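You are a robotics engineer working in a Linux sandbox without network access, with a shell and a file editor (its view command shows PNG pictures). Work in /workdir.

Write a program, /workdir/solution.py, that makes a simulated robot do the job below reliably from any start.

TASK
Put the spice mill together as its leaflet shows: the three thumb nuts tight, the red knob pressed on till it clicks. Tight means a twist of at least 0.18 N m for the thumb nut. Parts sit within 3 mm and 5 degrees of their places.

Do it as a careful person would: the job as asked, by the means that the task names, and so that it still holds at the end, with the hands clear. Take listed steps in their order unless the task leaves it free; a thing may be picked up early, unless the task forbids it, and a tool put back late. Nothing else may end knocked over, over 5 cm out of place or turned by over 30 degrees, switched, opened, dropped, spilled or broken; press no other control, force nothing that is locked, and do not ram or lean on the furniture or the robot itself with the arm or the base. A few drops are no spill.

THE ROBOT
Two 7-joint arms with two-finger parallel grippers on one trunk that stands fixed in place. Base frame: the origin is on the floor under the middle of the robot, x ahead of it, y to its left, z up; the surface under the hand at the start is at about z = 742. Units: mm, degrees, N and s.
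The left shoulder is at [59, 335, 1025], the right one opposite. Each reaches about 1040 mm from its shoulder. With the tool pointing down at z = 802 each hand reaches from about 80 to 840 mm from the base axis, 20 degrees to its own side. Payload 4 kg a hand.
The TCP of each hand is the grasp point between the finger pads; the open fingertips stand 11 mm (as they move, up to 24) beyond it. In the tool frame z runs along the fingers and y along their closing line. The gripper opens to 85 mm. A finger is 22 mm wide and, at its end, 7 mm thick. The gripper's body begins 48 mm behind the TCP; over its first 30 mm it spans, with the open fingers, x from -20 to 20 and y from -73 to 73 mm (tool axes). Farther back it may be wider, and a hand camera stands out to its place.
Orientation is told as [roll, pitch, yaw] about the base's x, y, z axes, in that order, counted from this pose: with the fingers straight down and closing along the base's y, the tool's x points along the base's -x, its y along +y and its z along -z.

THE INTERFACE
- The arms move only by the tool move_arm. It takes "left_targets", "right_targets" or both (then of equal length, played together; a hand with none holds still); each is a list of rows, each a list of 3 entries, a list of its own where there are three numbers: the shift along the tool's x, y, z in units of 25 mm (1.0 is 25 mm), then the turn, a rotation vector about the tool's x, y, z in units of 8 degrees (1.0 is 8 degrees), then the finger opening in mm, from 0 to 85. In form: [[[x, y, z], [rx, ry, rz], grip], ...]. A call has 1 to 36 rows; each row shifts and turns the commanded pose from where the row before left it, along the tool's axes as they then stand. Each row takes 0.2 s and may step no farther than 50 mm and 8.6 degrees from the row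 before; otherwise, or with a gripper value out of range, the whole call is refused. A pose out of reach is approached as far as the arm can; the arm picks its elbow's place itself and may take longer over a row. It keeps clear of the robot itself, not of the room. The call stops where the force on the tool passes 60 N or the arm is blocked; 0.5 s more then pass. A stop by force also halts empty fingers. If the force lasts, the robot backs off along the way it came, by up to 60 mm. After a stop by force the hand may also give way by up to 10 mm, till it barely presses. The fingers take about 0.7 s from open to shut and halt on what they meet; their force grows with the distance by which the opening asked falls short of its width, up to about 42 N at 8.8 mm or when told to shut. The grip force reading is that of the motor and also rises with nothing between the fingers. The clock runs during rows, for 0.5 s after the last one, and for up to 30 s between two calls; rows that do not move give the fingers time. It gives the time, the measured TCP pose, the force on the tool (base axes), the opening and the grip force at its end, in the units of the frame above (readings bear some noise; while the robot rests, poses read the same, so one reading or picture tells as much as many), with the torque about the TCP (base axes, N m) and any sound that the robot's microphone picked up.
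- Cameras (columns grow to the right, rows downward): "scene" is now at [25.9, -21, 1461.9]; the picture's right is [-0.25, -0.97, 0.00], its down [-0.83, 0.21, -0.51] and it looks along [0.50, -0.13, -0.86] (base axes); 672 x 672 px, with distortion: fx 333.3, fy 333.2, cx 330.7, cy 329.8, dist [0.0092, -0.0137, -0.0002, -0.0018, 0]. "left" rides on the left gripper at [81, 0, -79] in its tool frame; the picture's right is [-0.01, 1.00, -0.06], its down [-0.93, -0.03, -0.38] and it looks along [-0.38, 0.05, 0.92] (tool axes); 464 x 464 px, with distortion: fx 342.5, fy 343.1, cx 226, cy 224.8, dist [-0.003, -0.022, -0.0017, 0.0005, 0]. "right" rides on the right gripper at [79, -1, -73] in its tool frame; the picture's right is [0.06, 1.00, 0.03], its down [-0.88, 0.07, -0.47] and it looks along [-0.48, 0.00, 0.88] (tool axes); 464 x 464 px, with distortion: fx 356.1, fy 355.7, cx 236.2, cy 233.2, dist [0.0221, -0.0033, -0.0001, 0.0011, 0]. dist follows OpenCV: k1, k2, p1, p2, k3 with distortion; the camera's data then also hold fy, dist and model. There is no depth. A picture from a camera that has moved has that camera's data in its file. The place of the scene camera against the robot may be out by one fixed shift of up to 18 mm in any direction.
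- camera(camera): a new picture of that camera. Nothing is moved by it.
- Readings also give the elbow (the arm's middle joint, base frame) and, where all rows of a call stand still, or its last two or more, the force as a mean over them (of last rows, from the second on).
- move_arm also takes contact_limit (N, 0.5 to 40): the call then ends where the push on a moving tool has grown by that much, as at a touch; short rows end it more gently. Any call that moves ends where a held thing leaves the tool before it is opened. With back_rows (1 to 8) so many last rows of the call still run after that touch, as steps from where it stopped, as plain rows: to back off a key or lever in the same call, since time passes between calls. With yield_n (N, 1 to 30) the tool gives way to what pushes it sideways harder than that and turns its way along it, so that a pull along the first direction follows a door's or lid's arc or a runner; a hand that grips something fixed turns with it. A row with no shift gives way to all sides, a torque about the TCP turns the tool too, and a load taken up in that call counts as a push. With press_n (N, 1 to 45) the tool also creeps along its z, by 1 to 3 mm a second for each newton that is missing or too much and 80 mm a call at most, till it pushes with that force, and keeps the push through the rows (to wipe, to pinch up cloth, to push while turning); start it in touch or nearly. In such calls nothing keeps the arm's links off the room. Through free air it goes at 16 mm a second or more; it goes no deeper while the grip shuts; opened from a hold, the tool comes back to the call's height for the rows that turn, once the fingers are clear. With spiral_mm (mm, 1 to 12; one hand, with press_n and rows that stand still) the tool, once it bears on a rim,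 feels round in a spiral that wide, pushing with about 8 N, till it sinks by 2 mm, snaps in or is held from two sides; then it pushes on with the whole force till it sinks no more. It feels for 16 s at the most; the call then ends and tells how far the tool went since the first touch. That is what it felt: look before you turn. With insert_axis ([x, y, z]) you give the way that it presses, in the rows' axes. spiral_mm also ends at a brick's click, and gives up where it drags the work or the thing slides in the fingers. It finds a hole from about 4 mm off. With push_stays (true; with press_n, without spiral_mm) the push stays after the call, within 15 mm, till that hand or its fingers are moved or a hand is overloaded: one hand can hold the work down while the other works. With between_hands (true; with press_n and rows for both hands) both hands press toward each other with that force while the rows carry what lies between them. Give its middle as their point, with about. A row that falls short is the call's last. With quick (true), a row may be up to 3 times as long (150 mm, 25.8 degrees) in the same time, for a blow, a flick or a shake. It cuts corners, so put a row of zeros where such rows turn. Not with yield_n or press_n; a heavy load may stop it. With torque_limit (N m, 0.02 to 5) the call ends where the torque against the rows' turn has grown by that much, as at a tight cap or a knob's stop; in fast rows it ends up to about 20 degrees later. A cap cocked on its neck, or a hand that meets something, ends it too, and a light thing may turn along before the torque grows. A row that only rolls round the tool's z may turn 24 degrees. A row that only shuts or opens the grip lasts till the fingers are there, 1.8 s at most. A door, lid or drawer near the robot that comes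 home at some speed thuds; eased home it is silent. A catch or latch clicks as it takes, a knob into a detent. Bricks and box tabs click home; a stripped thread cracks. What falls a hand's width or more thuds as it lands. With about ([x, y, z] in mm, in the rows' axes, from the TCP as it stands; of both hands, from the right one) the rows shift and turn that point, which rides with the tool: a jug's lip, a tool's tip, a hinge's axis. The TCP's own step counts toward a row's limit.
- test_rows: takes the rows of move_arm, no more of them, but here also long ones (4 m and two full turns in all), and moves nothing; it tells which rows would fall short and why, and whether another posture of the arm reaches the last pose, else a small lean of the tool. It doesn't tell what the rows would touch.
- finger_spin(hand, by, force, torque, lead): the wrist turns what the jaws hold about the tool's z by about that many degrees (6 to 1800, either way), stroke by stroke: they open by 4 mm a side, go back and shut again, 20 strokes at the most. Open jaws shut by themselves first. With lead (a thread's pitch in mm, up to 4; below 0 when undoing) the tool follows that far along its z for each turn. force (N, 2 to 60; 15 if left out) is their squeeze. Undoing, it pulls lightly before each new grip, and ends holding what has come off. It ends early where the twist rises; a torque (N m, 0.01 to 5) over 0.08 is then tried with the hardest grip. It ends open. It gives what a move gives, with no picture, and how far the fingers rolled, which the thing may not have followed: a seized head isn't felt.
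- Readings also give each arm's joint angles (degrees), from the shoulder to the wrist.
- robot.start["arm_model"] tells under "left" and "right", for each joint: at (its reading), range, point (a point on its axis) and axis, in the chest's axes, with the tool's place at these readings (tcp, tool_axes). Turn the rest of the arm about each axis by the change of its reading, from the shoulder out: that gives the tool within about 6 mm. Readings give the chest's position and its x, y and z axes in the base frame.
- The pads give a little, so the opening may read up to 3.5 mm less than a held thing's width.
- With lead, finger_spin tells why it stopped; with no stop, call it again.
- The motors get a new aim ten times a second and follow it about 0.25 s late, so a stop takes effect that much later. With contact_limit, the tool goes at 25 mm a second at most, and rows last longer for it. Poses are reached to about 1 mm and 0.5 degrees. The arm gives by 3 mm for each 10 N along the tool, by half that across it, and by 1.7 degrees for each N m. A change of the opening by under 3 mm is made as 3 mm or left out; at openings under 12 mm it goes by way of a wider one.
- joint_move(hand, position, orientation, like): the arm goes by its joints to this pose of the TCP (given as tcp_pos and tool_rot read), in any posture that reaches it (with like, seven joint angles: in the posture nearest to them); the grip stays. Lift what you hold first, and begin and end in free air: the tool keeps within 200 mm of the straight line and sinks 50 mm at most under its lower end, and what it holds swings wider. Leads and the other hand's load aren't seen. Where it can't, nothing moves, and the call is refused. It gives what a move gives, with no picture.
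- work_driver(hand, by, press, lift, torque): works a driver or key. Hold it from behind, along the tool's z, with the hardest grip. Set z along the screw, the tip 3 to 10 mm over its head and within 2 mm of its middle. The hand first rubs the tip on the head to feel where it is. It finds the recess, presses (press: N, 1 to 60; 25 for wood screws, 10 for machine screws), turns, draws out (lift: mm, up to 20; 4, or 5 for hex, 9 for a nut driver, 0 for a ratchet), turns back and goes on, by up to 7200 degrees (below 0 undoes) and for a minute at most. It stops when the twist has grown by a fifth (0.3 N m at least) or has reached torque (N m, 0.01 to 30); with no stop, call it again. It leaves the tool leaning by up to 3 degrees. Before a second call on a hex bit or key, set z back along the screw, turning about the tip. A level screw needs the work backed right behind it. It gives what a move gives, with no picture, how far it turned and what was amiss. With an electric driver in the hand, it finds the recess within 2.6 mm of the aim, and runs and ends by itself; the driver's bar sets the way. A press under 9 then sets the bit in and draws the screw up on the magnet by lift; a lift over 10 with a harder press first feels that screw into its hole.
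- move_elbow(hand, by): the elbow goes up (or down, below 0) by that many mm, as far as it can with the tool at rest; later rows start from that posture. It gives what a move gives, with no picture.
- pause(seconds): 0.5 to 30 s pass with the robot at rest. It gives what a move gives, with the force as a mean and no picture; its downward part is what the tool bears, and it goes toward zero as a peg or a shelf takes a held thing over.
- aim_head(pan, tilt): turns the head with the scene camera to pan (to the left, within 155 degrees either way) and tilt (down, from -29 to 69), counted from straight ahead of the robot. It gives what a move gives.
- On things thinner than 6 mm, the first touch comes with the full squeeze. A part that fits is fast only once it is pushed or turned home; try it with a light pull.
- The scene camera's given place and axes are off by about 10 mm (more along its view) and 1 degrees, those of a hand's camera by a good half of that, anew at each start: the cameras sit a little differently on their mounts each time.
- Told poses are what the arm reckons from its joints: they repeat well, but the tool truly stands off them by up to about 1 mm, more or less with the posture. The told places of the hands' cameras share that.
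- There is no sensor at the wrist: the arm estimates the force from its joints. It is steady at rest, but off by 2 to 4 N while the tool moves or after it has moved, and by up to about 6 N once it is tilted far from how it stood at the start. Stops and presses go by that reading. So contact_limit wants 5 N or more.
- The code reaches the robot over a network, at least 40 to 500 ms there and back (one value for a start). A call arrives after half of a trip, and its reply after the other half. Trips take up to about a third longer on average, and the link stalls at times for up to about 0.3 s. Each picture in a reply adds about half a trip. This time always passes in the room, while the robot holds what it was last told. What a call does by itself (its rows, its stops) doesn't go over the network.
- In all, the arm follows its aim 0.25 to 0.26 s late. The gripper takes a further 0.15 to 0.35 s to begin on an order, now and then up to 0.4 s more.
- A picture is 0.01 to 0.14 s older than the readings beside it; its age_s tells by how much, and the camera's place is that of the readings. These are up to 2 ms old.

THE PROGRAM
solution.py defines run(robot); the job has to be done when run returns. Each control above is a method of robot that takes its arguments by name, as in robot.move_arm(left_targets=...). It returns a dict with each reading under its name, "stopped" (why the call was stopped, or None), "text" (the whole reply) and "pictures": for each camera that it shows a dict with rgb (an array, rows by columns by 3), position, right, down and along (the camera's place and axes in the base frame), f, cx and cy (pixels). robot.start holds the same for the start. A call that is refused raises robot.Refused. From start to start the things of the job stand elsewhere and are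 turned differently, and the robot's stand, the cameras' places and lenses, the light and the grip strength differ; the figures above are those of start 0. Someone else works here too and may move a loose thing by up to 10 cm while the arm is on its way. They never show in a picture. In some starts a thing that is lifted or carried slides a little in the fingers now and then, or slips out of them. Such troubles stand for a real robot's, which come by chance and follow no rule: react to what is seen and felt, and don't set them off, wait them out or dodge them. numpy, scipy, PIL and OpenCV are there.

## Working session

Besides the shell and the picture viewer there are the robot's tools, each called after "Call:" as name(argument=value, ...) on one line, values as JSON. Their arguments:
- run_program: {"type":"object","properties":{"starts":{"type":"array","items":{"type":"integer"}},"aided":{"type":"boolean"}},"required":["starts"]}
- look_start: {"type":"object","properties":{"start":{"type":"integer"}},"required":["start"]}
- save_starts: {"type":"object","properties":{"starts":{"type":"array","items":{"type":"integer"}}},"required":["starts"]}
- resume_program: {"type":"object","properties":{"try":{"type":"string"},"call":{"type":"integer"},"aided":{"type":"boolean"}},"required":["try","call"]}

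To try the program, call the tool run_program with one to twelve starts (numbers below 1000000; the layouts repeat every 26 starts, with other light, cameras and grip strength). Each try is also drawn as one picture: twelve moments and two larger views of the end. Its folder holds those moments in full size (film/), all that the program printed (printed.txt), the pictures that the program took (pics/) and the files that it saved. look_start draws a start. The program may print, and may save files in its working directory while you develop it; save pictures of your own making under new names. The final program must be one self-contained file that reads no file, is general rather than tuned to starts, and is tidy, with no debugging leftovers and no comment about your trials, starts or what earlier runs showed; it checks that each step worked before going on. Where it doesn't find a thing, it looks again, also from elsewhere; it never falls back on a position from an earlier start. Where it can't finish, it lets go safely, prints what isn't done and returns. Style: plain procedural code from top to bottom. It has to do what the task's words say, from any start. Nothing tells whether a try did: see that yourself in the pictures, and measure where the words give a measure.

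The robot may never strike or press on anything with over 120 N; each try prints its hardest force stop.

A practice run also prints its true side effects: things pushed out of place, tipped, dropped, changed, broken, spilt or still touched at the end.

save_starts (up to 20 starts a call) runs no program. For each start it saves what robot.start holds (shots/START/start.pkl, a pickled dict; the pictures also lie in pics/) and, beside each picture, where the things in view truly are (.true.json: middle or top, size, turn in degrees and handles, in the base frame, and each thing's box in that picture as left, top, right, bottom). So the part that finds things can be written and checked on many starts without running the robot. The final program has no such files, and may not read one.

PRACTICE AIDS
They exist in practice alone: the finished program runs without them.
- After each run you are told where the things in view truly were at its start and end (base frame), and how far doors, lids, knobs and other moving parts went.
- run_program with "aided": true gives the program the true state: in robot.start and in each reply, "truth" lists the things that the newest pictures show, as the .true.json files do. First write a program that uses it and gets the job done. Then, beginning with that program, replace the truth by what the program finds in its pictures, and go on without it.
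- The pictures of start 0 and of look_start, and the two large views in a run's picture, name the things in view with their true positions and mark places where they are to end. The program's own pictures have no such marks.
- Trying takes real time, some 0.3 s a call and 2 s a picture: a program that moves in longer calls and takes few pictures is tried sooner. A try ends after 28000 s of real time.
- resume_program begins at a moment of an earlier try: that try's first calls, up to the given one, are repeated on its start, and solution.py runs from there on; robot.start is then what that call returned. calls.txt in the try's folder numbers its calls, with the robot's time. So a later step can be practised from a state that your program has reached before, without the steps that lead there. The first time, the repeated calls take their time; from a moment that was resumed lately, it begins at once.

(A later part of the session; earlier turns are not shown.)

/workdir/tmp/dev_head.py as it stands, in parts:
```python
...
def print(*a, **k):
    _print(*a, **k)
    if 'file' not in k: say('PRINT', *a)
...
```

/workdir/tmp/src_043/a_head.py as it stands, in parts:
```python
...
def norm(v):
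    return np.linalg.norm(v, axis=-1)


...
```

Call:
run_program(starts=[100,101,102,103,104,105,106,107,108,109,110,111])

```text
start 100: the program ran to its end; ended at 1543 s after 638 calls; force stops 0; side effects: none; picture: runs/045_start100/film.png
truly, at the start (base frame, mm): spice mill body middle [673.0, -75.0, 806.0], turned 108.0 degrees; mill drawer middle [794.0, 226.0, 749.0], turned 170.0 degrees; grinding ring middle [495.0, 10.0, 742.0], turned 177.0 degrees; grinding cone middle [525.0, 239.0, 747.0], turned 31.0 degrees; brass hopper middle [739.0, -413.0, 759.0], turned 175.0 degrees; spindle sleeve middle [599.0, 62.0, 752.0], turned -52.0 degrees; hopper cover middle [492.0, -145.0, 742.0], turned 23.0 degrees; crank middle [465.0, -258.0, 743.0], turned -104.0 degrees; thumb nut middle [723.0, -232.0, 740.0], turned 43.0 degrees; thumb nut middle [463.0, -71.0, 740.0], turned 19.0 degrees; thumb nut middle [560.0, -315.0, 740.0], turned 144.0 degrees; crank knob middle [721.0, 102.0, 745.0], turned -148.0 degrees; red napkin middle [652.0, 355.0, 758.0], its own corners [[692.0, 451.0, 735.0], [627.0, 383.0, 734.0], [647.0, 242.0, 734.0], [702.0, 400.0, 734.0]], 17% lying open
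truly, at the end (base frame, mm): spice mill body middle [593.0, -97.0, 806.0], turned 110.0 degrees; mill drawer middle [595.0, -96.0, 757.0], turned 110.0 degrees; brass hopper middle [583.0, -100.0, 817.0], turned 110.0 degrees; hopper cover middle [584.0, -100.0, 847.0], turned -33.0 degrees; crank middle [571.0, -65.0, 867.0], turned 109.0 degrees; thumb nut middle [584.0, -100.0, 873.0], turned -114.0 degrees; thumb nut middle [563.0, -40.0, 803.0], turned -38.0 degrees; thumb nut middle [605.0, -159.0, 803.0], turned 24.0 degrees; crank knob middle [559.0, -29.0, 881.0], turned -70.0 degrees; red napkin middle [652.0, 355.0, 758.0], its own corners [[692.0, 451.0, 735.0], [627.0, 383.0, 734.0], [647.0, 242.0, 734.0], [702.0, 400.0, 734.0]], 17% lying open; charcoal basket middle [464.0, -849.0, 756.0], turned -84.0 degrees; pepper skewer middle [673.0, -780.0, 748.0], turned -93.0 degrees
The mill is put together: the three nuts are tight and the knob has clicked.

start 101: the program ran to its end; ended at 1679 s after 674 calls; force stops 0; side effects: none; picture: runs/045_start101/film.png
truly, at the start (base frame, mm): spice mill body middle [683.0, -128.0, 828.0], turned -75.0 degrees; mill drawer middle [477.0, -19.0, 766.0], turned -67.0 degrees; grinding ring middle [758.0, 49.0, 758.0], turned 3.0 degrees; grinding cone middle [437.0, 114.0, 764.0], turned -16.0 degrees; brass hopper middle [433.0, -133.0, 777.0], turned -7.0 degrees; spindle sleeve middle [569.0, 177.0, 769.0], turned -176.0 degrees; hopper cover middle [662.0, 136.0, 758.0], turned 118.0 degrees; crank middle [380.0, -400.0, 760.0], turned 0.0 degrees; thumb nut middle [572.0, 102.0, 756.0], turned -163.0 degrees; thumb nut middle [535.0, 72.0, 756.0], turned 61.0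 degrees; thumb nut middle [601.0, -373.0, 756.0], turned -143.0 degrees; crank knob middle [815.0, 72.0, 761.0], turned 147.0 degrees
truly, at the end (base frame, mm): spice mill body middle [580.0, -162.0, 828.0], turned -75.0 degrees; mill drawer middle [577.0, -163.0, 774.0], turned -75.0 degrees; brass hopper middle [589.0, -159.0, 840.0], turned 105.0 degrees; hopper cover middle [590.0, -159.0, 872.0], turned 158.0 degrees; crank middle [600.0, -198.0, 895.0], turned -76.0 degrees; thumb nut middle [590.0, -159.0, 901.0], turned -157.0 degrees; thumb nut middle [572.0, -93.0, 824.0], turned -110.0 degrees; thumb nut middle [608.0, -225.0, 824.0], turned -40.0 degrees; crank knob middle [610.0, -238.0, 909.0], turned 0.0 degrees; pepper skewer middle [543.0, -779.0, 764.0], turned -96.0 degrees; mince skewer middle [537.0, -826.0, 764.0], turned -96.0 degrees; red napkin middle [747.0, 330.0, 773.0], its own corners [[804.0, 417.0, 750.0], [728.0, 362.0, 749.0], [721.0, 220.0, 749.0], [805.0, 364.0, 749.0]], 17% lying open; oblong plate middle [537.0, -826.0, 751.0], turned -96.0 degrees; chicken skewer middle [532.0, -874.0, 764.0], turned -96.0 degrees
Setback: the ring does not lie as it seemed to
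Setback: a part slipped out of the left hand
The mill is put together: the three nuts are tight and the knob has clicked.

start 102: the program ran to its end; ended at 1872 s after 677 calls; force stops 0; side effects: none; picture: runs/045_start102/film.png
truly, at the start (base frame, mm): spice mill body middle [692.0, -55.0, 817.0], turned 29.0 degrees; mill drawer middle [446.0, -19.0, 760.0], turned -140.0 degrees; grinding ring middle [881.0, 261.0, 752.0], turned 106.0 degrees; grinding cone middle [718.0, 182.0, 758.0], turned -156.0 degrees; brass hopper middle [769.0, -248.0, 770.0], turned 110.0 degrees; spindle sleeve middle [824.0, 109.0, 762.0], turned -65.0 degrees; hopper cover middle [524.0, 142.0, 752.0], turned -49.0 degrees; crank middle [464.0, -117.0, 754.0], turned 141.0 degrees; thumb nut middle [647.0, 263.0, 750.0], turned 135.0 degrees; thumb nut middle [569.0, -291.0, 750.0], turned -123.0 degrees; thumb nut middle [619.0, 13.0, 750.0], turned 18.0 degrees; crank knob middle [581.0, 109.0, 755.0], turned -50.0 degrees; red napkin middle [725.0, 429.0, 768.0], its own corners [[769.0, 523.0, 745.0], [702.0, 458.0, 744.0], [716.0, 316.0, 744.0], [778.0, 471.0, 744.0]], 17% lying open
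truly, at the end (base frame, mm): spice mill body middle [576.0, -140.0, 817.0], turned 28.0 degrees; brass hopper middle [572.0, -132.0, 829.0], turned 29.0 degrees; hopper cover middle [571.0, -132.0, 858.0], turned 54.0 degrees; crank middle [604.0, -114.0, 880.0], turned 28.0 degrees; thumb nut middle [571.0, -132.0, 885.0], turned 121.0 degrees; thumb nut middle [515.0, -162.0, 814.0], turned 160.0 degrees; thumb nut middle [627.0, -101.0, 814.0], turned -132.0 degrees; crank knob middle [638.0, -96.0, 893.0], turned 58.0 degrees; red napkin middle [725.0, 429.0, 768.0], its own corners [[769.0, 523.0, 745.0], [702.0, 458.0, 744.0], [716.0, 316.0, 744.0], [778.0, 471.0, 744.0]], 17% lying open; charcoal basket middle [508.0, -769.0, 767.0], turned -88.0 degrees; pepper skewer middle [689.0, -686.0, 758.0], turned -113.0 degrees; mince skewer middle [687.0, -746.0, 758.0], turned -88.0 degrees; oblong plate middle [687.0, -746.0, 746.0], turned -88.0 degrees; chicken skewer middle [689.0, -794.0, 758.0], turned -88.0 degrees
Setback: the cone does not lie as it seemed to
The mill is put together: the three nuts are tight and the knob has clicked.

start 103: the program ran to its end; ended at 1683 s after 621 calls; force stops 0; side effects: none; picture: runs/045_start103/film.png
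truly, at the start (base frame, mm): spice mill body middle [708.0, -57.0, 821.0], turned -94.0 degrees; mill drawer middle [559.0, 17.0, 761.0], turned 33.0 degrees; grinding ring middle [624.0, -253.0, 754.0], turned -36.0 degrees; grinding cone middle [625.0, 118.0, 759.0], turned -4.0 degrees; brass hopper middle [375.0, -303.0, 772.0], turned -141.0 degrees; spindle sleeve middle [470.0, 91.0, 764.0], turned -86.0 degrees; hopper cover middle [360.0, 138.0, 754.0], turned -44.0 degrees; crank middle [699.0, -270.0, 756.0], turned 107.0 degrees; thumb nut middle [561.0, -95.0, 752.0], turned 111.0 degrees; thumb nut middle [598.0, -203.0, 752.0], turned 117.0 degrees; thumb nut middle [445.0, -108.0, 752.0], turned -79.0 degrees; crank knob middle [590.0, 261.0, 757.0], turned -126.0 degrees
truly, at the end (base frame, mm): spice mill body middle [575.0, -40.0, 821.0], turned -97.0 degrees; mill drawer middle [572.0, -41.0, 769.0], turned -97.0 degrees; brass hopper middle [585.0, -42.0, 833.0], turned -97.0 degrees; hopper cover middle [585.0, -42.0, 863.0], turned -6.0 degrees; crank middle [581.0, -80.0, 885.0], turned -97.0 degrees; thumb nut middle [585.0, -42.0, 891.0], turned -122.0 degrees; thumb nut middle [577.0, -107.0, 818.0], turned 139.0 degrees; thumb nut middle [593.0, 24.0, 818.0], turned -41.0 degrees; crank knob middle [576.0, -120.0, 899.0], turned 127.0 degrees; red napkin middle [663.0, 388.0, 769.0], its own corners [[706.0, 483.0, 747.0], [639.0, 416.0, 745.0], [655.0, 274.0, 745.0], [716.0, 431.0, 745.0]], 17% lying open; pepper skewer middle [652.0, -760.0, 760.0], turned -55.0 degrees; charcoal basket middle [445.0, -836.0, 768.0], turned -101.0 degrees; mince skewer middle [680.0, -799.0, 760.0], turned -55.0 degrees; oblong plate middle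 [680.0, -799.0, 748.0], turned -55.0 degrees
The mill is put together: the three nuts are tight and the knob has clicked.

start 104: the program ran to its end; ended at 1815 s after 636 calls; force stops 0; side effects: none; picture: runs/045_start104/film.png
truly, at the start (base frame, mm): spice mill body middle [662.0, -45.0, 816.0], turned -82.0 degrees; mill drawer middle [559.0, 178.0, 758.0], turned -6.0 degrees; grinding ring middle [470.0, -278.0, 751.0], turned -78.0 degrees; grinding cone middle [726.0, 165.0, 756.0], turned 158.0 degrees; brass hopper middle [776.0, 0.0, 768.0], turned 109.0 degrees; spindle sleeve middle [636.0, 95.0, 761.0], turned 107.0 degrees; hopper cover middle [461.0, -14.0, 751.0], turned -44.0 degrees; crank middle [586.0, -216.0, 753.0], turned -121.0 degrees; thumb nut middle [604.0, -301.0, 749.0], turned 150.0 degrees; thumb nut middle [500.0, -156.0, 749.0], turned -10.0 degrees; thumb nut middle [573.0, -377.0, 749.0], turned -157.0 degrees; crank knob middle [720.0, 119.0, 754.0], turned -111.0 degrees; red napkin middle [702.0, 405.0, 767.0], its own corners [[750.0, 496.0, 743.0], [680.0, 435.0, 742.0], [686.0, 292.0, 742.0], [756.0, 444.0, 742.0]], 17% lying open
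truly, at the end (base frame, mm): spice mill body middle [584.0, -48.0, 816.0], turned -85.0 degrees; mill drawer middle [582.0, -49.0, 766.0], turned -85.0 degrees; brass hopper middle [594.0, -46.0, 828.0], turned 94.0 degrees; hopper cover middle [594.0, -47.0, 858.0], turned -25.0 degrees; crank middle [597.0, -84.0, 880.0], turned -86.0 degrees; thumb nut middle [600.0, -111.0, 813.0], turned 101.0 degrees; thumb nut middle [588.0, 18.0, 813.0], turned 4.0 degrees; thumb nut middle [594.0, -47.0, 885.0], turned 81.0 degrees; crank knob middle [600.0, -123.0, 893.0], turned -131.0 degrees; charcoal basket middle [422.0, -739.0, 767.0], turned -38.0 degrees; red napkin middle [702.0, 405.0, 767.0], its own corners [[750.0, 496.0, 743.0], [680.0, 435.0, 742.0], [686.0, 292.0, 742.0], [756.0, 444.0, 742.0]], 17% lying open; pepper skewer middle [630.0, -702.0, 756.0], turned -89.0 degrees; mince skewer middle [630.0, -750.0, 756.0], turned -89.0 degrees; oblong plate middle [630.0, -750.0, 745.0], turned -89.0 degrees; chicken skewer middle [631.0, -798.0, 756.0], turned -89.0 degrees
The mill is put together: the three nuts are tight and the knob has clicked.

start 105: the program ran to its end; ended at 1659 s after 652 calls; force stops 0; side effects: none; picture: runs/045_start105/film.png
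truly, at the start (base frame, mm): spice mill body middle [720.0, 88.0, 810.0], turned 2.0 degrees; mill drawer middle [587.0, 338.0, 754.0], turned 105.0 degrees; grinding ring middle [613.0, -322.0, 747.0], turned -21.0 degrees; grinding cone middle [450.0, 28.0, 753.0], turned -68.0 degrees; brass hopper middle [713.0, -89.0, 764.0], turned -4.0 degrees; spindle sleeve middle [672.0, 194.0, 757.0], turned -34.0 degrees; hopper cover middle [628.0, 245.0, 747.0], turned 134.0 degrees; crank middle [532.0, -149.0, 749.0], turned -140.0 degrees; thumb nut middle [657.0, -260.0, 745.0], turned 12.0 degrees; thumb nut middle [764.0, -157.0, 745.0], turned 30.0 degrees; thumb nut middle [537.0, 55.0, 745.0], turned -77.0 degrees; crank knob middle [767.0, 209.0, 750.0], turned 14.0 degrees; red napkin middle [706.0, 473.0, 763.0], its own corners [[744.0, 570.0, 740.0], [681.0, 501.0, 739.0], [704.0, 360.0, 739.0], [756.0, 519.0, 739.0]], 17% lying open
truly, at the end (base frame, mm): spice mill body middle [586.0, 99.0, 810.0], turned 4.0 degrees; mill drawer middle [587.0, 96.0, 762.0], turned 4.0 degrees; brass hopper middle [585.0, 108.0, 821.0], turned 4.0 degrees; hopper cover middle [585.0, 109.0, 850.0], turned 153.0 degrees; crank middle [621.0, 111.0, 870.0], turned 4.0 degrees; thumb nut middle [647.0, 113.0, 807.0], turned 38.0 degrees; thumb nut middle [585.0, 108.0, 876.0], turned 64.0 degrees; thumb nut middle [523.0, 104.0, 807.0], turned 101.0 degrees; crank knob middle [658.0, 114.0, 883.0], turned 81.0 degrees; red napkin middle [706.0, 473.0, 763.0], its own corners [[744.0, 570.0, 740.0], [681.0, 501.0, 739.0], [704.0, 360.0, 739.0], [756.0, 519.0, 739.0]], 17% lying open; charcoal basket middle [565.0, -736.0, 764.0], turned -84.0 degrees; pepper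 skewer middle [717.0, -650.0, 754.0], turned -80.0 degrees; mince skewer middle [725.0, -697.0, 754.0], turned -80.0 degrees; oblong plate middle [725.0, -697.0, 742.0], turned -80.0 degrees; chicken skewer middle [747.0, -750.0, 754.0], turned -84.0 degrees
The mill is put together: the three nuts are tight and the knob has clicked.

start 106: the program ran to its end; ended at 1798 s after 632 calls; force stops 0; side effects: none; picture: runs/045_start106/film.png
truly, at the start (base frame, mm): spice mill body middle [485.0, 118.0, 813.0], turned -4.0 degrees; mill drawer middle [616.0, 307.0, 749.0], turned 81.0 degrees; grinding ring middle [753.0, -245.0, 740.0], turned 74.0 degrees; grinding cone middle [653.0, 95.0, 747.0], turned -151.0 degrees; brass hopper middle [567.0, -223.0, 760.0], turned -172.0 degrees; spindle sleeve middle [825.0, 59.0, 752.0], turned 70.0 degrees; hopper cover middle [706.0, -36.0, 741.0], turned -29.0 degrees; crank middle [732.0, 197.0, 742.0], turned -44.0 degrees; thumb nut middle [607.0, -59.0, 738.0], turned 50.0 degrees; thumb nut middle [640.0, -93.0, 738.0], turned 49.0 degrees; thumb nut middle [516.0, -84.0, 738.0], turned -39.0 degrees; crank knob middle [714.0, 322.0, 743.0], turned -143.0 degrees; red napkin middle [710.0, 493.0, 755.0], its own corners [[755.0, 587.0, 732.0], [687.0, 522.0, 731.0], [700.0, 380.0, 731.0], [763.0, 535.0, 731.0]], 17% lying open
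truly, at the end (base frame, mm): spice mill body middle [484.0, 118.0, 813.0], turned -4.0 degrees; mill drawer middle [484.0, 115.0, 757.0], turned -4.0 degrees; brass hopper middle [486.0, 130.0, 826.0], turned 176.0 degrees; hopper cover middle [485.0, 129.0, 859.0], turned 34.0 degrees; crank middle [527.0, 125.0, 883.0], turned -5.0 degrees; thumb nut middle [556.0, 124.0, 809.0], turned -108.0 degrees; thumb nut middle [485.0, 129.0, 889.0], turned -62.0 degrees; thumb nut middle [414.0, 134.0, 809.0], turned -169.0 degrees; crank knob middle [570.0, 121.0, 897.0], turned 9.0 degrees; charcoal basket middle [463.0, -713.0, 756.0], turned -82.0 degrees; red napkin middle [710.0, 493.0, 755.0], its own corners [[755.0, 587.0, 732.0], [687.0, 522.0, 731.0], [700.0, 380.0, 731.0], [763.0, 535.0, 731.0]], 17% lying open; pepper skewer middle [680.0, -615.0, 744.0], turned -95.0 degrees; mince skewer middle [676.0, -663.0, 744.0], turned -95.0 degrees; oblong plate middle [676.0, -663.0, 734.0], turned -95.0 degrees; chicken skewer middle [671.0, -711.0, 744.0], turned -95.0 degrees
Setback: the cover does not lie as it seemed to
The mill is put together: the three nuts are tight and the knob has clicked.

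start 107: the program ran to its end; ended at 1936 s after 763 calls; force stops 0; side effects: none; picture: runs/045_start107/film.png
truly, at the start (base frame, mm): spice mill body middle [518.0, 89.0, 816.0], turned 4.0 degrees; mill drawer middle [504.0, 333.0, 754.0], turned 71.0 degrees; grinding ring middle [546.0, -121.0, 745.0], turned 72.0 degrees; grinding cone middle [551.0, 201.0, 751.0], turned -172.0 degrees; brass hopper middle [733.0, -67.0, 764.0], turned 54.0 degrees; spindle sleeve middle [772.0, 78.0, 757.0], turned -73.0 degrees; hopper cover middle [754.0, 170.0, 746.0], turned 97.0 degrees; crank middle [605.0, -58.0, 747.0], turned 121.0 degrees; thumb nut middle [781.0, -246.0, 743.0], turned 105.0 degrees; thumb nut middle [631.0, -202.0, 743.0], turned 64.0 degrees; thumb nut middle [601.0, 354.0, 743.0], turned -172.0 degrees; crank knob middle [769.0, 276.0, 749.0], turned 40.0 degrees
truly, at the end (base frame, mm): spice mill body middle [518.0, 89.0, 816.0], turned 4.0 degrees; mill drawer middle [518.0, 86.0, 762.0], turned 4.0 degrees; brass hopper middle [519.0, 99.0, 828.0], turned 4.0 degrees; hopper cover middle [518.0, 99.0, 861.0], turned 130.0 degrees; crank middle [558.0, 102.0, 883.0], turned 3.0 degrees; thumb nut middle [518.0, 99.0, 890.0], turned -39.0 degrees; thumb nut middle [587.0, 104.0, 812.0], turned -103.0 degrees; thumb nut middle [449.0, 95.0, 812.0], turned -135.0 degrees; crank knob middle [600.0, 104.0, 898.0], turned 139.0 degrees; red napkin middle [660.0, 528.0, 761.0], its own corners [[696.0, 625.0, 738.0], [634.0, 555.0, 737.0], [659.0, 414.0, 737.0], [709.0, 574.0, 737.0]], 17% lying open; charcoal basket middle [553.0, -718.0, 760.0], turned -76.0 degrees; pepper skewer middle [726.0,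 -609.0, 751.0], turned -62.0 degrees; mince skewer middle [749.0, -652.0, 751.0], turned -62.0 degrees; oblong plate middle [749.0, -652.0, 739.0], turned -62.0 degrees; chicken skewer middle [771.0, -694.0, 751.0], turned -62.0 degrees
Setback: the ring does not lie as it seemed to
Setback: the sleeve is not in the fingers
Setback: a part slipped out of the left hand
Setback: a part slipped out of the right hand
The mill is put together: the three nuts are tight and the knob has clicked.

start 108: the program ran to its end; ended at 1602 s after 573 calls; force stops 0; side effects: none; picture: runs/045_start108/film.png
truly, at the start (base frame, mm): spice mill body middle [477.0, -76.0, 820.0], turned -176.0 degrees; mill drawer middle [439.0, 53.0, 763.0], turned 101.0 degrees; grinding ring middle [535.0, -357.0, 755.0], turned 141.0 degrees; grinding cone middle [717.0, 125.0, 761.0], turned 7.0 degrees; brass hopper middle [622.0, -362.0, 773.0], turned 60.0 degrees; spindle sleeve middle [656.0, -219.0, 766.0], turned 116.0 degrees; hopper cover middle [572.0, 164.0, 756.0], turned 155.0 degrees; crank middle [448.0, -292.0, 757.0], turned -155.0 degrees; thumb nut middle [729.0, -128.0, 754.0], turned -94.0 degrees; thumb nut middle [505.0, -194.0, 754.0], turned -49.0 degrees; thumb nut middle [599.0, -149.0, 754.0], turned -128.0 degrees; crank knob middle [475.0, 151.0, 758.0], turned -69.0 degrees; red napkin middle [648.0, 316.0, 772.0], its own corners [[695.0, 409.0, 748.0], [625.0, 346.0, 747.0], [635.0, 203.0, 747.0], [702.0, 357.0, 747.0]], 17% lying open; spice mill leaflet middle [880.0, -119.0, 885.0], turned -90.0 degrees
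truly, at the end (base frame, mm): spice mill body middle [477.0, -77.0, 820.0], turned -176.0 degrees; mill drawer middle [476.0, -74.0, 771.0], turned -176.0 degrees; brass hopper middle [478.0, -87.0, 831.0], turned -177.0 degrees; hopper cover middle [478.0, -86.0, 861.0], turned 66.0 degrees; crank middle [441.0, -88.0, 882.0], turned -177.0 degrees; thumb nut middle [477.0, -86.0, 887.0], turned 153.0 degrees; thumb nut middle [414.0, -90.0, 817.0], turned -102.0 degrees; thumb nut middle [541.0, -82.0, 817.0], turned -92.0 degrees; crank knob middle [402.0, -90.0, 895.0], turned -161.0 degrees; red napkin middle [648.0, 316.0, 772.0], its own corners [[695.0, 409.0, 748.0], [625.0, 346.0, 747.0], [635.0, 203.0, 747.0], [702.0, 357.0, 747.0]], 17% lying open; charcoal basket middle [388.0, -818.0, 772.0], turned -62.0 degrees; pepper skewer middle [620.0, -816.0, 761.0], turned -99.0 degrees
The mill is put together: the three nuts are tight and the knob has clicked.

start 109: the program ran to its end; ended at 2565 s after 899 calls; force stops 0; side effects: none; picture: runs/045_start109/film.png
truly, at the start (base frame, mm): spice mill body middle [687.0, -89.0, 827.0], turned 81.0 degrees; mill drawer middle [606.0, 121.0, 765.0], turned -95.0 degrees; grinding ring middle [516.0, -91.0, 757.0], turned -91.0 degrees; grinding cone middle [797.0, -158.0, 763.0], turned 119.0 degrees; brass hopper middle [383.0, -212.0, 776.0], turned -135.0 degrees; spindle sleeve middle [832.0, 38.0, 768.0], turned 19.0 degrees; hopper cover middle [720.0, 76.0, 758.0], turned -136.0 degrees; crank middle [747.0, -365.0, 759.0], turned 100.0 degrees; thumb nut middle [642.0, -244.0, 755.0], turned -39.0 degrees; thumb nut middle [575.0, 273.0, 755.0], turned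 118.0 degrees; thumb nut middle [559.0, -282.0, 755.0], turned 179.0 degrees; crank knob middle [677.0, 207.0, 760.0], turned -154.0 degrees; red napkin middle [773.0, 358.0, 773.0], its own corners [[824.0, 448.0, 749.0], [752.0, 389.0, 748.0], [754.0, 246.0, 748.0], [829.0, 396.0, 748.0]], 17% lying open
truly, at the end (base frame, mm): spice mill body middle [554.0, -116.0, 827.0], turned 70.0 degrees; brass hopper middle [544.0, -113.0, 839.0], turned -110.0 degrees; hopper cover middle [544.0, -112.0, 871.0], turned -174.0 degrees; crank middle [558.0, -75.0, 894.0], turned 69.0 degrees; thumb nut middle [567.0, -48.0, 824.0], turned -20.0 degrees; thumb nut middle [544.0, -112.0, 900.0], turned 43.0 degrees; thumb nut middle [521.0, -177.0, 824.0], turned 150.0 degrees; crank knob middle [573.0, -36.0, 908.0], turned 85.0 degrees; charcoal basket middle [483.0, -760.0, 773.0], turned -82.0 degrees; pepper skewer middle [634.0, -805.0, 763.0], turned -49.0 degrees; red napkin middle [773.0, 358.0, 773.0], its own corners [[824.0, 448.0, 749.0], [752.0, 389.0, 748.0], [754.0, 246.0, 748.0], [829.0, 396.0, 748.0]], 17% lying open
Setback: the ring is not in the fingers
Setback: a part slipped out of the right hand
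Setback: it found no way there; nothing moved
Setback: the cover does not go on
The mill is put together: the three nuts are tight and the knob has clicked.

start 110: the program ran to its end; ended at 2089 s after 797 calls; force stops 0; side effects: none; picture: runs/045_start110/film.png
truly, at the start (base frame, mm): spice mill body middle [630.0, -9.0, 813.0], turned -86.0 degrees; mill drawer middle [363.0, 261.0, 752.0], turned -134.0 degrees; grinding ring middle [510.0, 24.0, 744.0], turned -45.0 degrees; grinding cone middle [544.0, 211.0, 750.0], turned 52.0 degrees; brass hopper middle [742.0, -271.0, 763.0], turned -70.0 degrees; spindle sleeve middle [722.0, 164.0, 755.0], turned 116.0 degrees; hopper cover middle [650.0, 271.0, 744.0], turned -133.0 degrees; crank middle [753.0, 36.0, 746.0], turned -78.0 degrees; thumb nut middle [741.0, -120.0, 742.0], turned -77.0 degrees; thumb nut middle [479.0, 101.0, 742.0], turned 160.0 degrees; thumb nut middle [512.0, -46.0, 742.0], turned -39.0 degrees; crank knob middle [627.0, 191.0, 747.0], turned 146.0 degrees; red napkin middle [648.0, 442.0, 759.0], its own corners [[685.0, 539.0, 736.0], [622.0, 469.0, 735.0], [647.0, 328.0, 735.0], [698.0, 488.0, 735.0]], 17% lying open
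truly, at the end (base frame, mm): spice mill body middle [575.0, -44.0, 813.0], turned -89.0 degrees; mill drawer middle [572.0, -45.0, 760.0], turned -89.0 degrees; brass hopper middle [585.0, -45.0, 826.0], turned -89.0 degrees; hopper cover middle [585.0, -44.0, 858.0], turned -176.0 degrees; crank middle [586.0, -84.0, 881.0], turned -89.0 degrees; thumb nut middle [585.0, -44.0, 887.0], turned -161.0 degrees; thumb nut middle [584.0, 24.0, 810.0], turned -101.0 degrees; thumb nut middle [587.0, -113.0, 810.0], turned -129.0 degrees; crank knob middle [587.0, -126.0, 895.0], turned 105.0 degrees; red napkin middle [648.0, 442.0, 759.0], its own corners [[685.0, 539.0, 736.0], [622.0, 469.0, 735.0], [647.0, 328.0, 735.0], [698.0, 488.0, 735.0]], 17% lying open; charcoal basket middle [520.0, -769.0, 760.0], turned -84.0 degrees; pepper skewer middle [711.0, -692.0, 750.0], turned -86.0 degrees; mince skewer middle [697.0, -733.0, 750.0], turned -84.0 degrees; oblong plate middle [697.0, -733.0, 737.0], turned -84.0 degrees; chicken skewer middle [702.0, -780.0, 750.0], turned -84.0 degrees
Setback: a part slipped out of the right hand
Setback: the drawer does not lie as it seemed to
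Setback: the crank is not in the fingers
Setback: a part slipped out of the left hand
The mill is put together: the three nuts are tight and the knob has clicked.

start 111: the program ran to its end; ended at 1811 s after 663 calls; force stops 0; side effects: none; picture: runs/045_start111/film.png
truly, at the start (base frame, mm): spice mill body middle [705.0, 24.0, 806.0], turned 165.0 degrees; mill drawer middle [493.0, -44.0, 748.0], turned -69.0 degrees; grinding ring middle [620.0, -288.0, 740.0], turned -105.0 degrees; grinding cone middle [680.0, -146.0, 746.0], turned -172.0 degrees; brass hopper middle [790.0, -285.0, 758.0], turned -117.0 degrees; spindle sleeve middle [770.0, 111.0, 751.0], turned -23.0 degrees; hopper cover middle [726.0, 193.0, 740.0], turned -81.0 degrees; crank middle [501.0, -222.0, 742.0], turned -68.0 degrees; thumb nut middle [628.0, -226.0, 738.0], turned -100.0 degrees; thumb nut middle [626.0, -89.0, 738.0], turned -63.0 degrees; thumb nut middle [545.0, 177.0, 738.0], turned -145.0 degrees; crank knob middle [501.0, 63.0, 743.0], turned 81.0 degrees; red napkin middle [720.0, 403.0, 756.0], its own corners [[766.0, 496.0, 733.0], [697.0, 432.0, 732.0], [708.0, 290.0, 732.0], [774.0, 444.0, 732.0]], 17% lying open
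truly, at the end (base frame, mm): spice mill body middle [598.0, 68.0, 806.0], turned 167.0 degrees; brass hopper middle [596.0, 59.0, 818.0], turned -13.0 degrees; hopper cover middle [596.0, 59.0, 849.0], turned -120.0 degrees; crank middle [558.0, 67.0, 870.0], turned 167.0 degrees; thumb nut middle [595.0, 59.0, 876.0], turned 40.0 degrees; thumb nut middle [532.0, 73.0, 803.0], turned 168.0 degrees; thumb nut middle [659.0, 45.0, 803.0], turned -98.0 degrees; crank knob middle [520.0, 76.0, 884.0], turned 16.0 degrees; red napkin middle [720.0, 403.0, 756.0], its own corners [[766.0, 496.0, 733.0], [697.0, 432.0, 732.0], [708.0, 290.0, 732.0], [774.0, 444.0, 732.0]], 17% lying open; charcoal basket middle [469.0, -820.0, 755.0], turned -105.0 degrees; pepper skewer middle [674.0, -761.0, 746.0], turned -95.0 degrees; mince skewer middle [669.0, -809.0, 746.0], turned -95.0 degrees; oblong plate middle [669.0, -809.0, 734.0], turned -95.0 degrees
The mill is put together: the three nuts are tight and the knob has clicked.
```

```bash
cd /workdir && cat tmp/verify.py; ls runs/045_start109 runs/045_start109/film; ls runs/045_start109/pics | wc -l; head -c 1500 runs/045_start109/calls.txt
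cat > tmp/end045.py <<'E'
import numpy as np
D={
100:dict(b=(593,-97,806,110),d=(595,-96,757,110),h=(583,-100,817,110),c=(584,-100,847),k=(571,-65,867,109),t=(584,-100,873),n=[(563,-40,803),(605,-159,803)],kn=(559,-29,881),n0=740,b0=(673,-75,108)),
101:dict(b=(580,-162,828,-75),d=(577,-163,774,-75),h=(589,-159,840,105),c=(590,-159,872),k=(600,-198,895,-76),t=(590,-159,901),n=[(572,-93,824),(608,-225,824)],kn=(610,-238,909),n0=756,b0=(683,-128,-75)),
102:dict(b=(576,-140,817,28),d=None,h=(572,-132,829,29),c=(571,-132,858),k=(604,-114,880,28),t=(571,-132,885),n=[(515,-162,814),(627,-101,814)],kn=(638,-96,893),n0=750,b0=(692,-55,29)),
103:dict(b=(575,-40,821,-97),d=(572,-41,769,-97),h=(585,-42,833,-97),c=(585,-42,863),k=(581,-80,885,-97),t=(585,-42,891),n=[(577,-107,818),(593,24,818)],kn=(576,-120,899),n0=752,b0=(708,-57,-94)),
104:dict(b=(584,-48,816,-85),d=(582,-49,766,-85),h=(594,-46,828,94),c=(594,-47,858),k=(597,-84,880,-86),t=(594,-47,885),n=[(600,-111,813),(588,18,813)],kn=(600,-123,893),n0=749,b0=(662,-45,-82)),
105:dict(b=(586,99,810,4),d=(587,96,762,4),h=(585,108,821,4),c=(585,109,850),k=(621,111,870,4),t=(585,108,876),n=[(647,113,807),(523,104,807)],kn=(658,114,883),n0=745,b0=(720,88,2)),
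106:dict(b=(484,118,813,-4),d=(484,115,757,-4),h=(486,130,826,176),c=(485,129,859),k=(527,125,883,-5),t=(485,129,889),n=[(556,124,809),(414,134,809)],kn=(570,121,897),n0=738,b0=(485,118,-4)),
107:dict(b=(518,89,816,4),d=(518,86,762,4),h=(519,99,828,4),c=(518,99,861),k=(558,102,883,3),t=(518,99,890),n=[(587,104,812),(449,95,812)],kn=(600,104,898),n0=743,b0=(518,89,4)),
108:dict(b=(477,-77,820,-176),d=(476,-74,771,-176),h=(478,-87,831,-177),c=(478,-86,861),k=(441,-88,882,-177),t=(477,-86,887),n=[(414,-90,817),(541,-82,817)],kn=(402,-90,895),n0=754,b0=(477,-76,-176)),
109:dict(b=(554,-116,827,70),d=None,h=(544,-113,839,-110),c=(544,-112,871),k=(558,-75,894,69),t=(544,-112,900),n=[(567,-48,824),(521,-177,824)],kn=(573,-36,908),n0=755,b0=(687,-89,81)),
110:dict(b=(575,-44,813,-89),d=(572,-45,760,-89),h=(585,-45,826,-89),c=(585,-44,858),k=(586,-84,881,-89),t=(585,-44,887),n=[(584,24,810),(587,-113,810)],kn=(587,-126,895),n0=742,b0=(630,-9,-86)),
111:dict(b=(598,68,806,167),d=None,h=(596,59,818,-13),c=(596,59,849),k=(558,67,870,167),t=(595,59,876),n=[(532,73,803),(659,45,803)],kn=(520,76,884),n0=738,b0=(705,24,165)),
}
for s,e in D.items():
    b=np.array(e['b'][:3],float);a=np.radians(e['b'][3]);R=np.array([[np.cos(a),np.sin(a),0],[-np.sin(a),np.cos(a),0],[0,0,1]])
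    sc=np.linalg.norm(np.subtract(*e['n']))/130
    f=lambda p: 'hidden' if p is None else ','.join('%d'%round(v) for v in R@(np.array(p[:3])-b)/sc)
    print(s,'sc %.2f'%sc,'slid %d mm %d deg'%(np.hypot(b[0]-e['b0'][0],b[1]-e['b0'][1]),e['b'][3]-e['b0'][2]),'| dr',f(e['d']),'hop',f(e['h']),'cov',f(e['c']),'cr',f(e['k']),'top',f(e['t']),'n',f(e['n'][0]),f(e['n'][1]),'knob',f(e['kn']))
E
python3 tmp/end045.py
```

```text
# usage: verify.py PREFIX start:x,y,z,yaw,coverz ...   (true end middle of the body, its turn, the cover's height)
exec(open('/workdir/tmp/lib.py').read())
from multiprocessing import Pool
def work(arg):
    n,v=arg.split(':'); x,y,z,yaw,cz=map(float,v.split(',')); run='runs/%s_start%s'%(sys.argv[1],n)
    now.scale=s=(cz-z)/43.4; R=turn(yaw*UP); B=pose(np.array([x,y,z])-s*R@(0,-10,77),R); now.table=B[2,3]; now.leaflet=pose()
    now.told_mount={}
    pics=sorted((f for f in glob.glob(run+'/pics/*.png') if '/000_' not in f and 'scene' not in f),key=lambda f:int(os.path.basename(f).split('_')[0]))
    now.told_mount={h:pose((80,0,-76),np.array([[0,1,0],[-.91,0,-.415],[-.415,0,.91]]).T) for h in HANDS}; now.mount=dict(now.told_mount)
    V=[]
    for f in pics:
        p=json.load(open(f[:-3]+'json')); p['rgb']=cv2.imread(f)[:,:,::-1]; V.append(make_view(f.split('_')[-1][:-4],p,85))
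    body=[SimpleNamespace(kind='body',pose=B)]; out=[]
    def crop(v,c,r,txt):
        q=apply(inverse(eye_pose(v))@sized(B),c); px=project(v,q); k=110/(r*v.focal[0]/q[2])
        im=cv2.warpAffine((255*(v.rgb[:,:,::-1]/255.)**.6).astype(np.uint8),np.array([[k,0,110-k*px[0]],[0,k,110-k*px[1]]]),(220,220),flags=cv2.INTER_CUBIC)
        cv2.putText(im,txt,(3,15),0,.5,(255,255,0)); return im
    for kind,at,c,r,late in (('pull',on_mill(0,DRAWER_HOME,LEDGE),(0,-50,25),50,.3),('sleeve',on_mill(0,0,91.6),(0,0,100),55,0),('knob',on_mill(PIN_X,0,138.6),(20,0,120),100,0)):
        sc=[]
        for i,v in enumerate(V):
            ss=[sight(v,kind,B@at,body)]+([sight(v,k,B@on_mill(0,0,61.5),body) for k in ('ring','cone')] if kind=='sleeve' else [])
            sc.append(slide(ss,grid(9,1))[0]+late*i/len(V) if len(ss[0].points)>15 else -1)
        i=len(V)-1 if kind=='knob' else int(np.argmax(sc)); out.append(crop(V[i],c,r,'%s %d/%d'%(n,i,len(V))))
    return out
with Pool(2) as p: mont(sum(p.map(work,sys.argv[2:],1),[]),'tmp/m.png',9)
runs/045_start109:
calls.txt
film
film.png
pics
printed.txt
solution.py

runs/045_start109/film:
00_0s.png
01_48s.png
02_109s.png
03_166s.png
04_308s.png
05_546s.png
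06_886s.png
07_1171s.png
08_1462s.png
09_1728s.png
10_2165s.png
11_2565s.png
426
1 6.3 s move_arm
2 12.8 s move_arm
3 13.0 s camera
4 14.7 s move_arm
5 14.9 s camera
6 16.3 s move_arm
7 16.5 s camera
8 18.1 s move_arm
9 18.2 s camera
10 20.0 s move_arm
11 23.5 s move_arm
12 26.2 s move_arm
13 26.4 s camera
14 28.2 s move_arm
15 28.4 s camera
16 29.8 s move_arm
17 29.9 s camera
18 31.5 s move_arm
19 31.7 s camera
20 33.5 s move_arm
21 36.4 s move_arm
22 38.9 s move_arm
23 39.0 s camera
24 42.0 s move_arm
25 42.2 s camera
26 44.8 s move_arm
27 45.0 s camera
28 47.6 s move_arm
29 47.8 s camera
30 50.8 s move_arm
31 50.9 s camera
32 53.5 s move_arm
33 53.7 s camera
34 57.5 s move_arm
35 59.2 s move_elbow
36 61.4 s joint_move
37 63.9 s move_arm
38 64.1 s camera
39 67.1 s move_arm
40 67.3 s camera
41 69.9 s move_arm
42 70.1 s camera
43 72.7 s move_arm
44 72.9 s camera
45 76.0 s move_arm
46 76.1 s camera
47 78.1 s move_arm
48 84.9 s joint_move
49 88.0 s move_arm
50 88.1 s camera
51 102.1 s move_arm
52 102.3 s camera
53 105.9 s move_arm
54 106.0 s camera
55 109.2 s move_arm
56 110.6 s move_elbow
57 110.7 s camera
58 114.5 s move_arm
59 117.0 s move_elbow
60 117.2 s camera
61 122.2 s move_arm
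62 124.6 s joint_move
63 129.9 s move_arm
64 131.2 s move_elbow
65 131.4 s camera
66 134.8 s move_arm
67 135.0 s camera
68 138.2 s move_arm
69 138.4 s camera
70 142.2 s move_arm
71 142.4 s camera
72 163.1 s move_arm
73 165.0 s joint_move
74 166.2 s aim_head
75 166.3 s camera
76 202.3 s move_arm
77 202.5 s camera
78 204.3 s move_arm
79 207.4 s move_arm
80 207.6 s camera
81 211100 sc 0.97 slid 82 mm 2 deg | dr 0,-2,-50 hop 1,11,11 cov 0,10,42 cr 39,10,63 top 0,10,69 n 66,9,-3 -64,10,-3 knob 78,9,77
101 sc 1.05 slid 108 mm 0 deg | dr 0,-3,-51 hop -1,9,11 cov 0,10,42 cr 38,10,64 top 0,10,69 n -65,10,-4 65,10,-4 knob 77,9,77
102 sc 0.98 slid 143 mm -1 deg | dr hidden hop 0,9,12 cov -1,10,42 cr 38,10,64 top -1,10,69 n -65,9,-3 65,11,-3 knob 77,10,77
103 sc 1.02 slid 134 mm -3 deg | dr 1,-3,-51 hop 1,10,12 cov 1,10,41 cr 38,11,63 top 1,10,69 n 65,10,-3 -65,10,-3 knob 78,11,77
104 sc 1.00 slid 78 mm -3 deg | dr 1,-2,-50 hop -1,10,12 cov 0,10,42 cr 37,10,64 top 0,10,69 n 64,10,-3 -66,10,-3 knob 76,9,77
105 sc 0.96 slid 134 mm 2 deg | dr 1,-3,-50 hop 0,9,12 cov 0,11,42 cr 37,10,63 top 0,9,69 n 65,10,-3 -65,10,-3 knob 76,10,76
106 sc 1.10 slid 1 mm 0 deg | dr 0,-3,-51 hop 1,11,12 cov 0,10,42 cr 39,9,64 top 0,10,69 n 65,10,-4 -65,10,-4 knob 78,8,77
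107 sc 1.06 slid 0 mm 0 deg | dr 0,-3,-51 hop 2,9,11 cov 1,9,42 cr 38,10,63 top 1,9,70 n 66,10,-4 -64,10,-4 knob 78,9,77
108 sc 0.98 slid 1 mm 0 deg | dr 1,-3,-50 hop 0,10,11 cov 0,9,42 cr 37,9,63 top 1,9,68 n 65,9,-3 -65,10,-3 knob 77,8,77
109 sc 1.05 slid 135 mm -11 deg | dr hidden hop -1,10,11 cov 0,10,42 cr 38,10,64 top 0,10,69 n 65,10,-3 -65,10,-3 knob 78,9,77
110 sc 1.05 slid 65 mm -3 deg | dr 1,-3,-50 hop 1,9,12 cov 0,9,43 cr 38,10,65 top 0,9,70 n -64,10,-3 66,10,-3 knob 78,10,78
111 sc 1.00 slid 115 mm 2 deg | dr hidden hop 0,9,12 cov 0,9,43 cr 39,10,64 top 1,9,70 n 65,10,-3 -65,9,-3 knob 78,10,78
```

```bash
cd /workdir && timeout 570 python3 tmp/verify.py 045 100:593,-97,806,110,847 101:580,-162,828,-75,872 102:576,-140,817,28,858 103:575,-40,821,-97,863 104:584,-48,816,-85,858 105:586,99,810,4,850 106:484,118,813,-4,859 107:518,89,816,4,861 108:477,-77,820,-176,861 109:554,-116,827,70,871 110:575,-44,813,-89,858 111:598,68,806,167,849; ls -la tmp/m.png; cmp solution.py tmp/final_043.py && echo SAME
```

```text
-rw-r--r-- 1 agent agent 1966006 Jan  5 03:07 tmp/m.png
SAME
```

View /workdir/tmp/m.png

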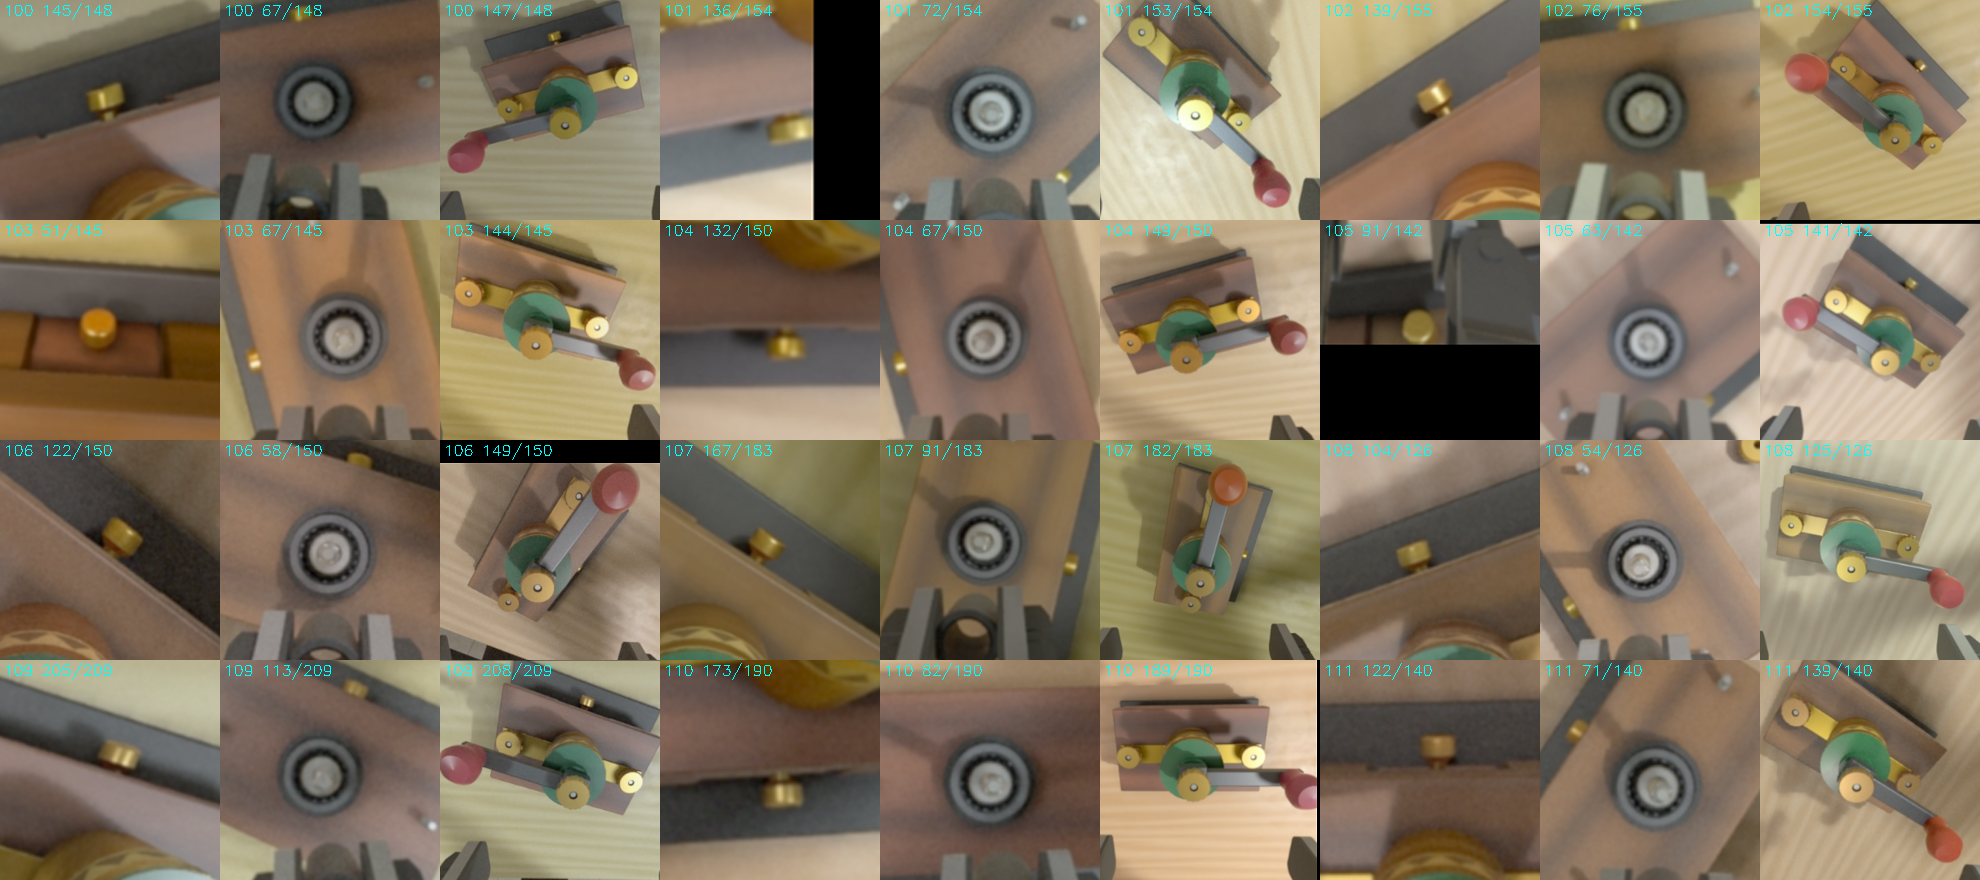

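View /workdir/runs/045_start109/film.png

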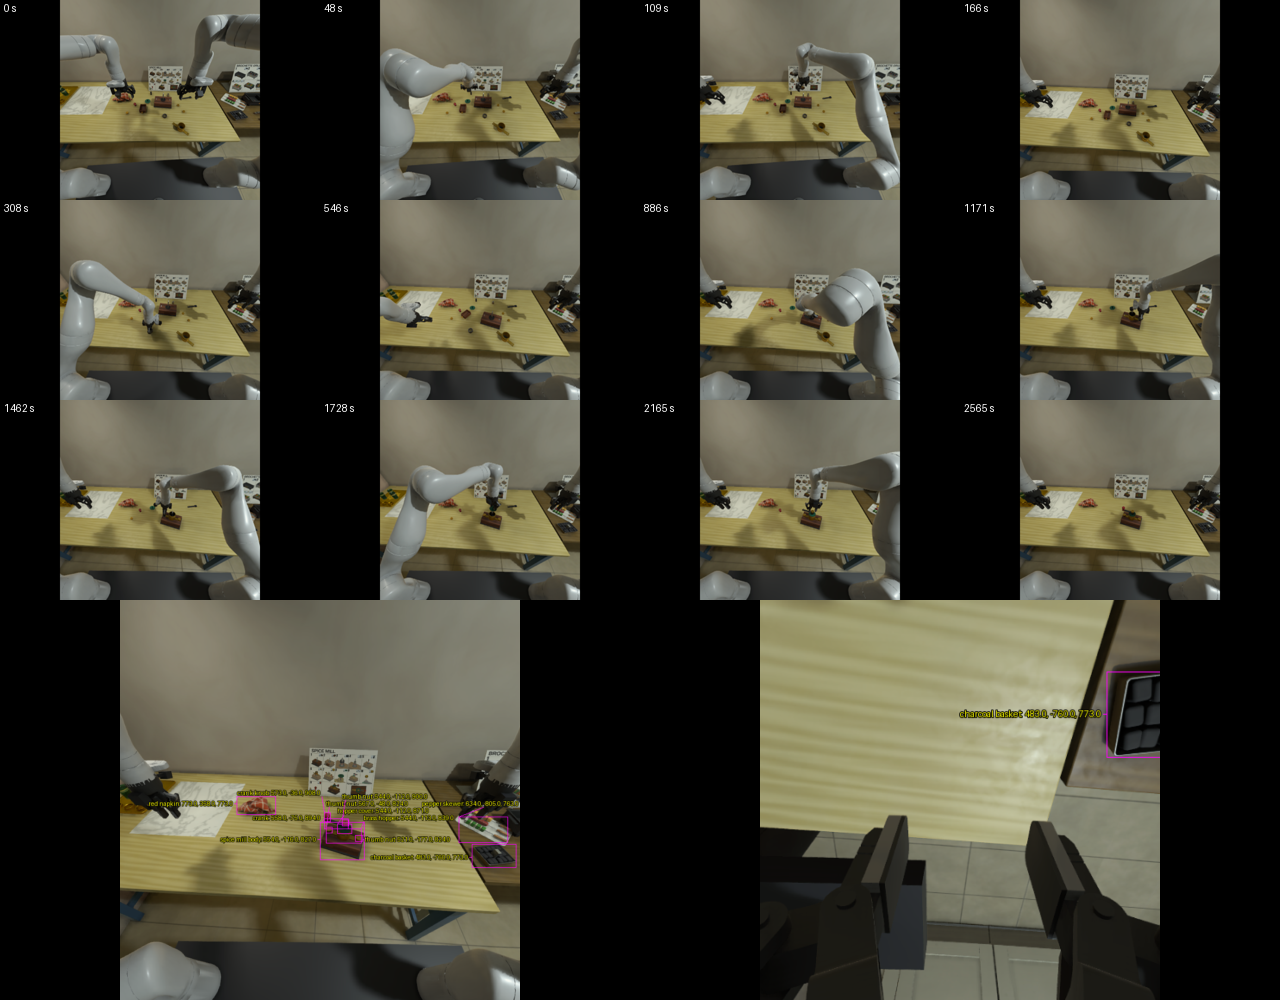

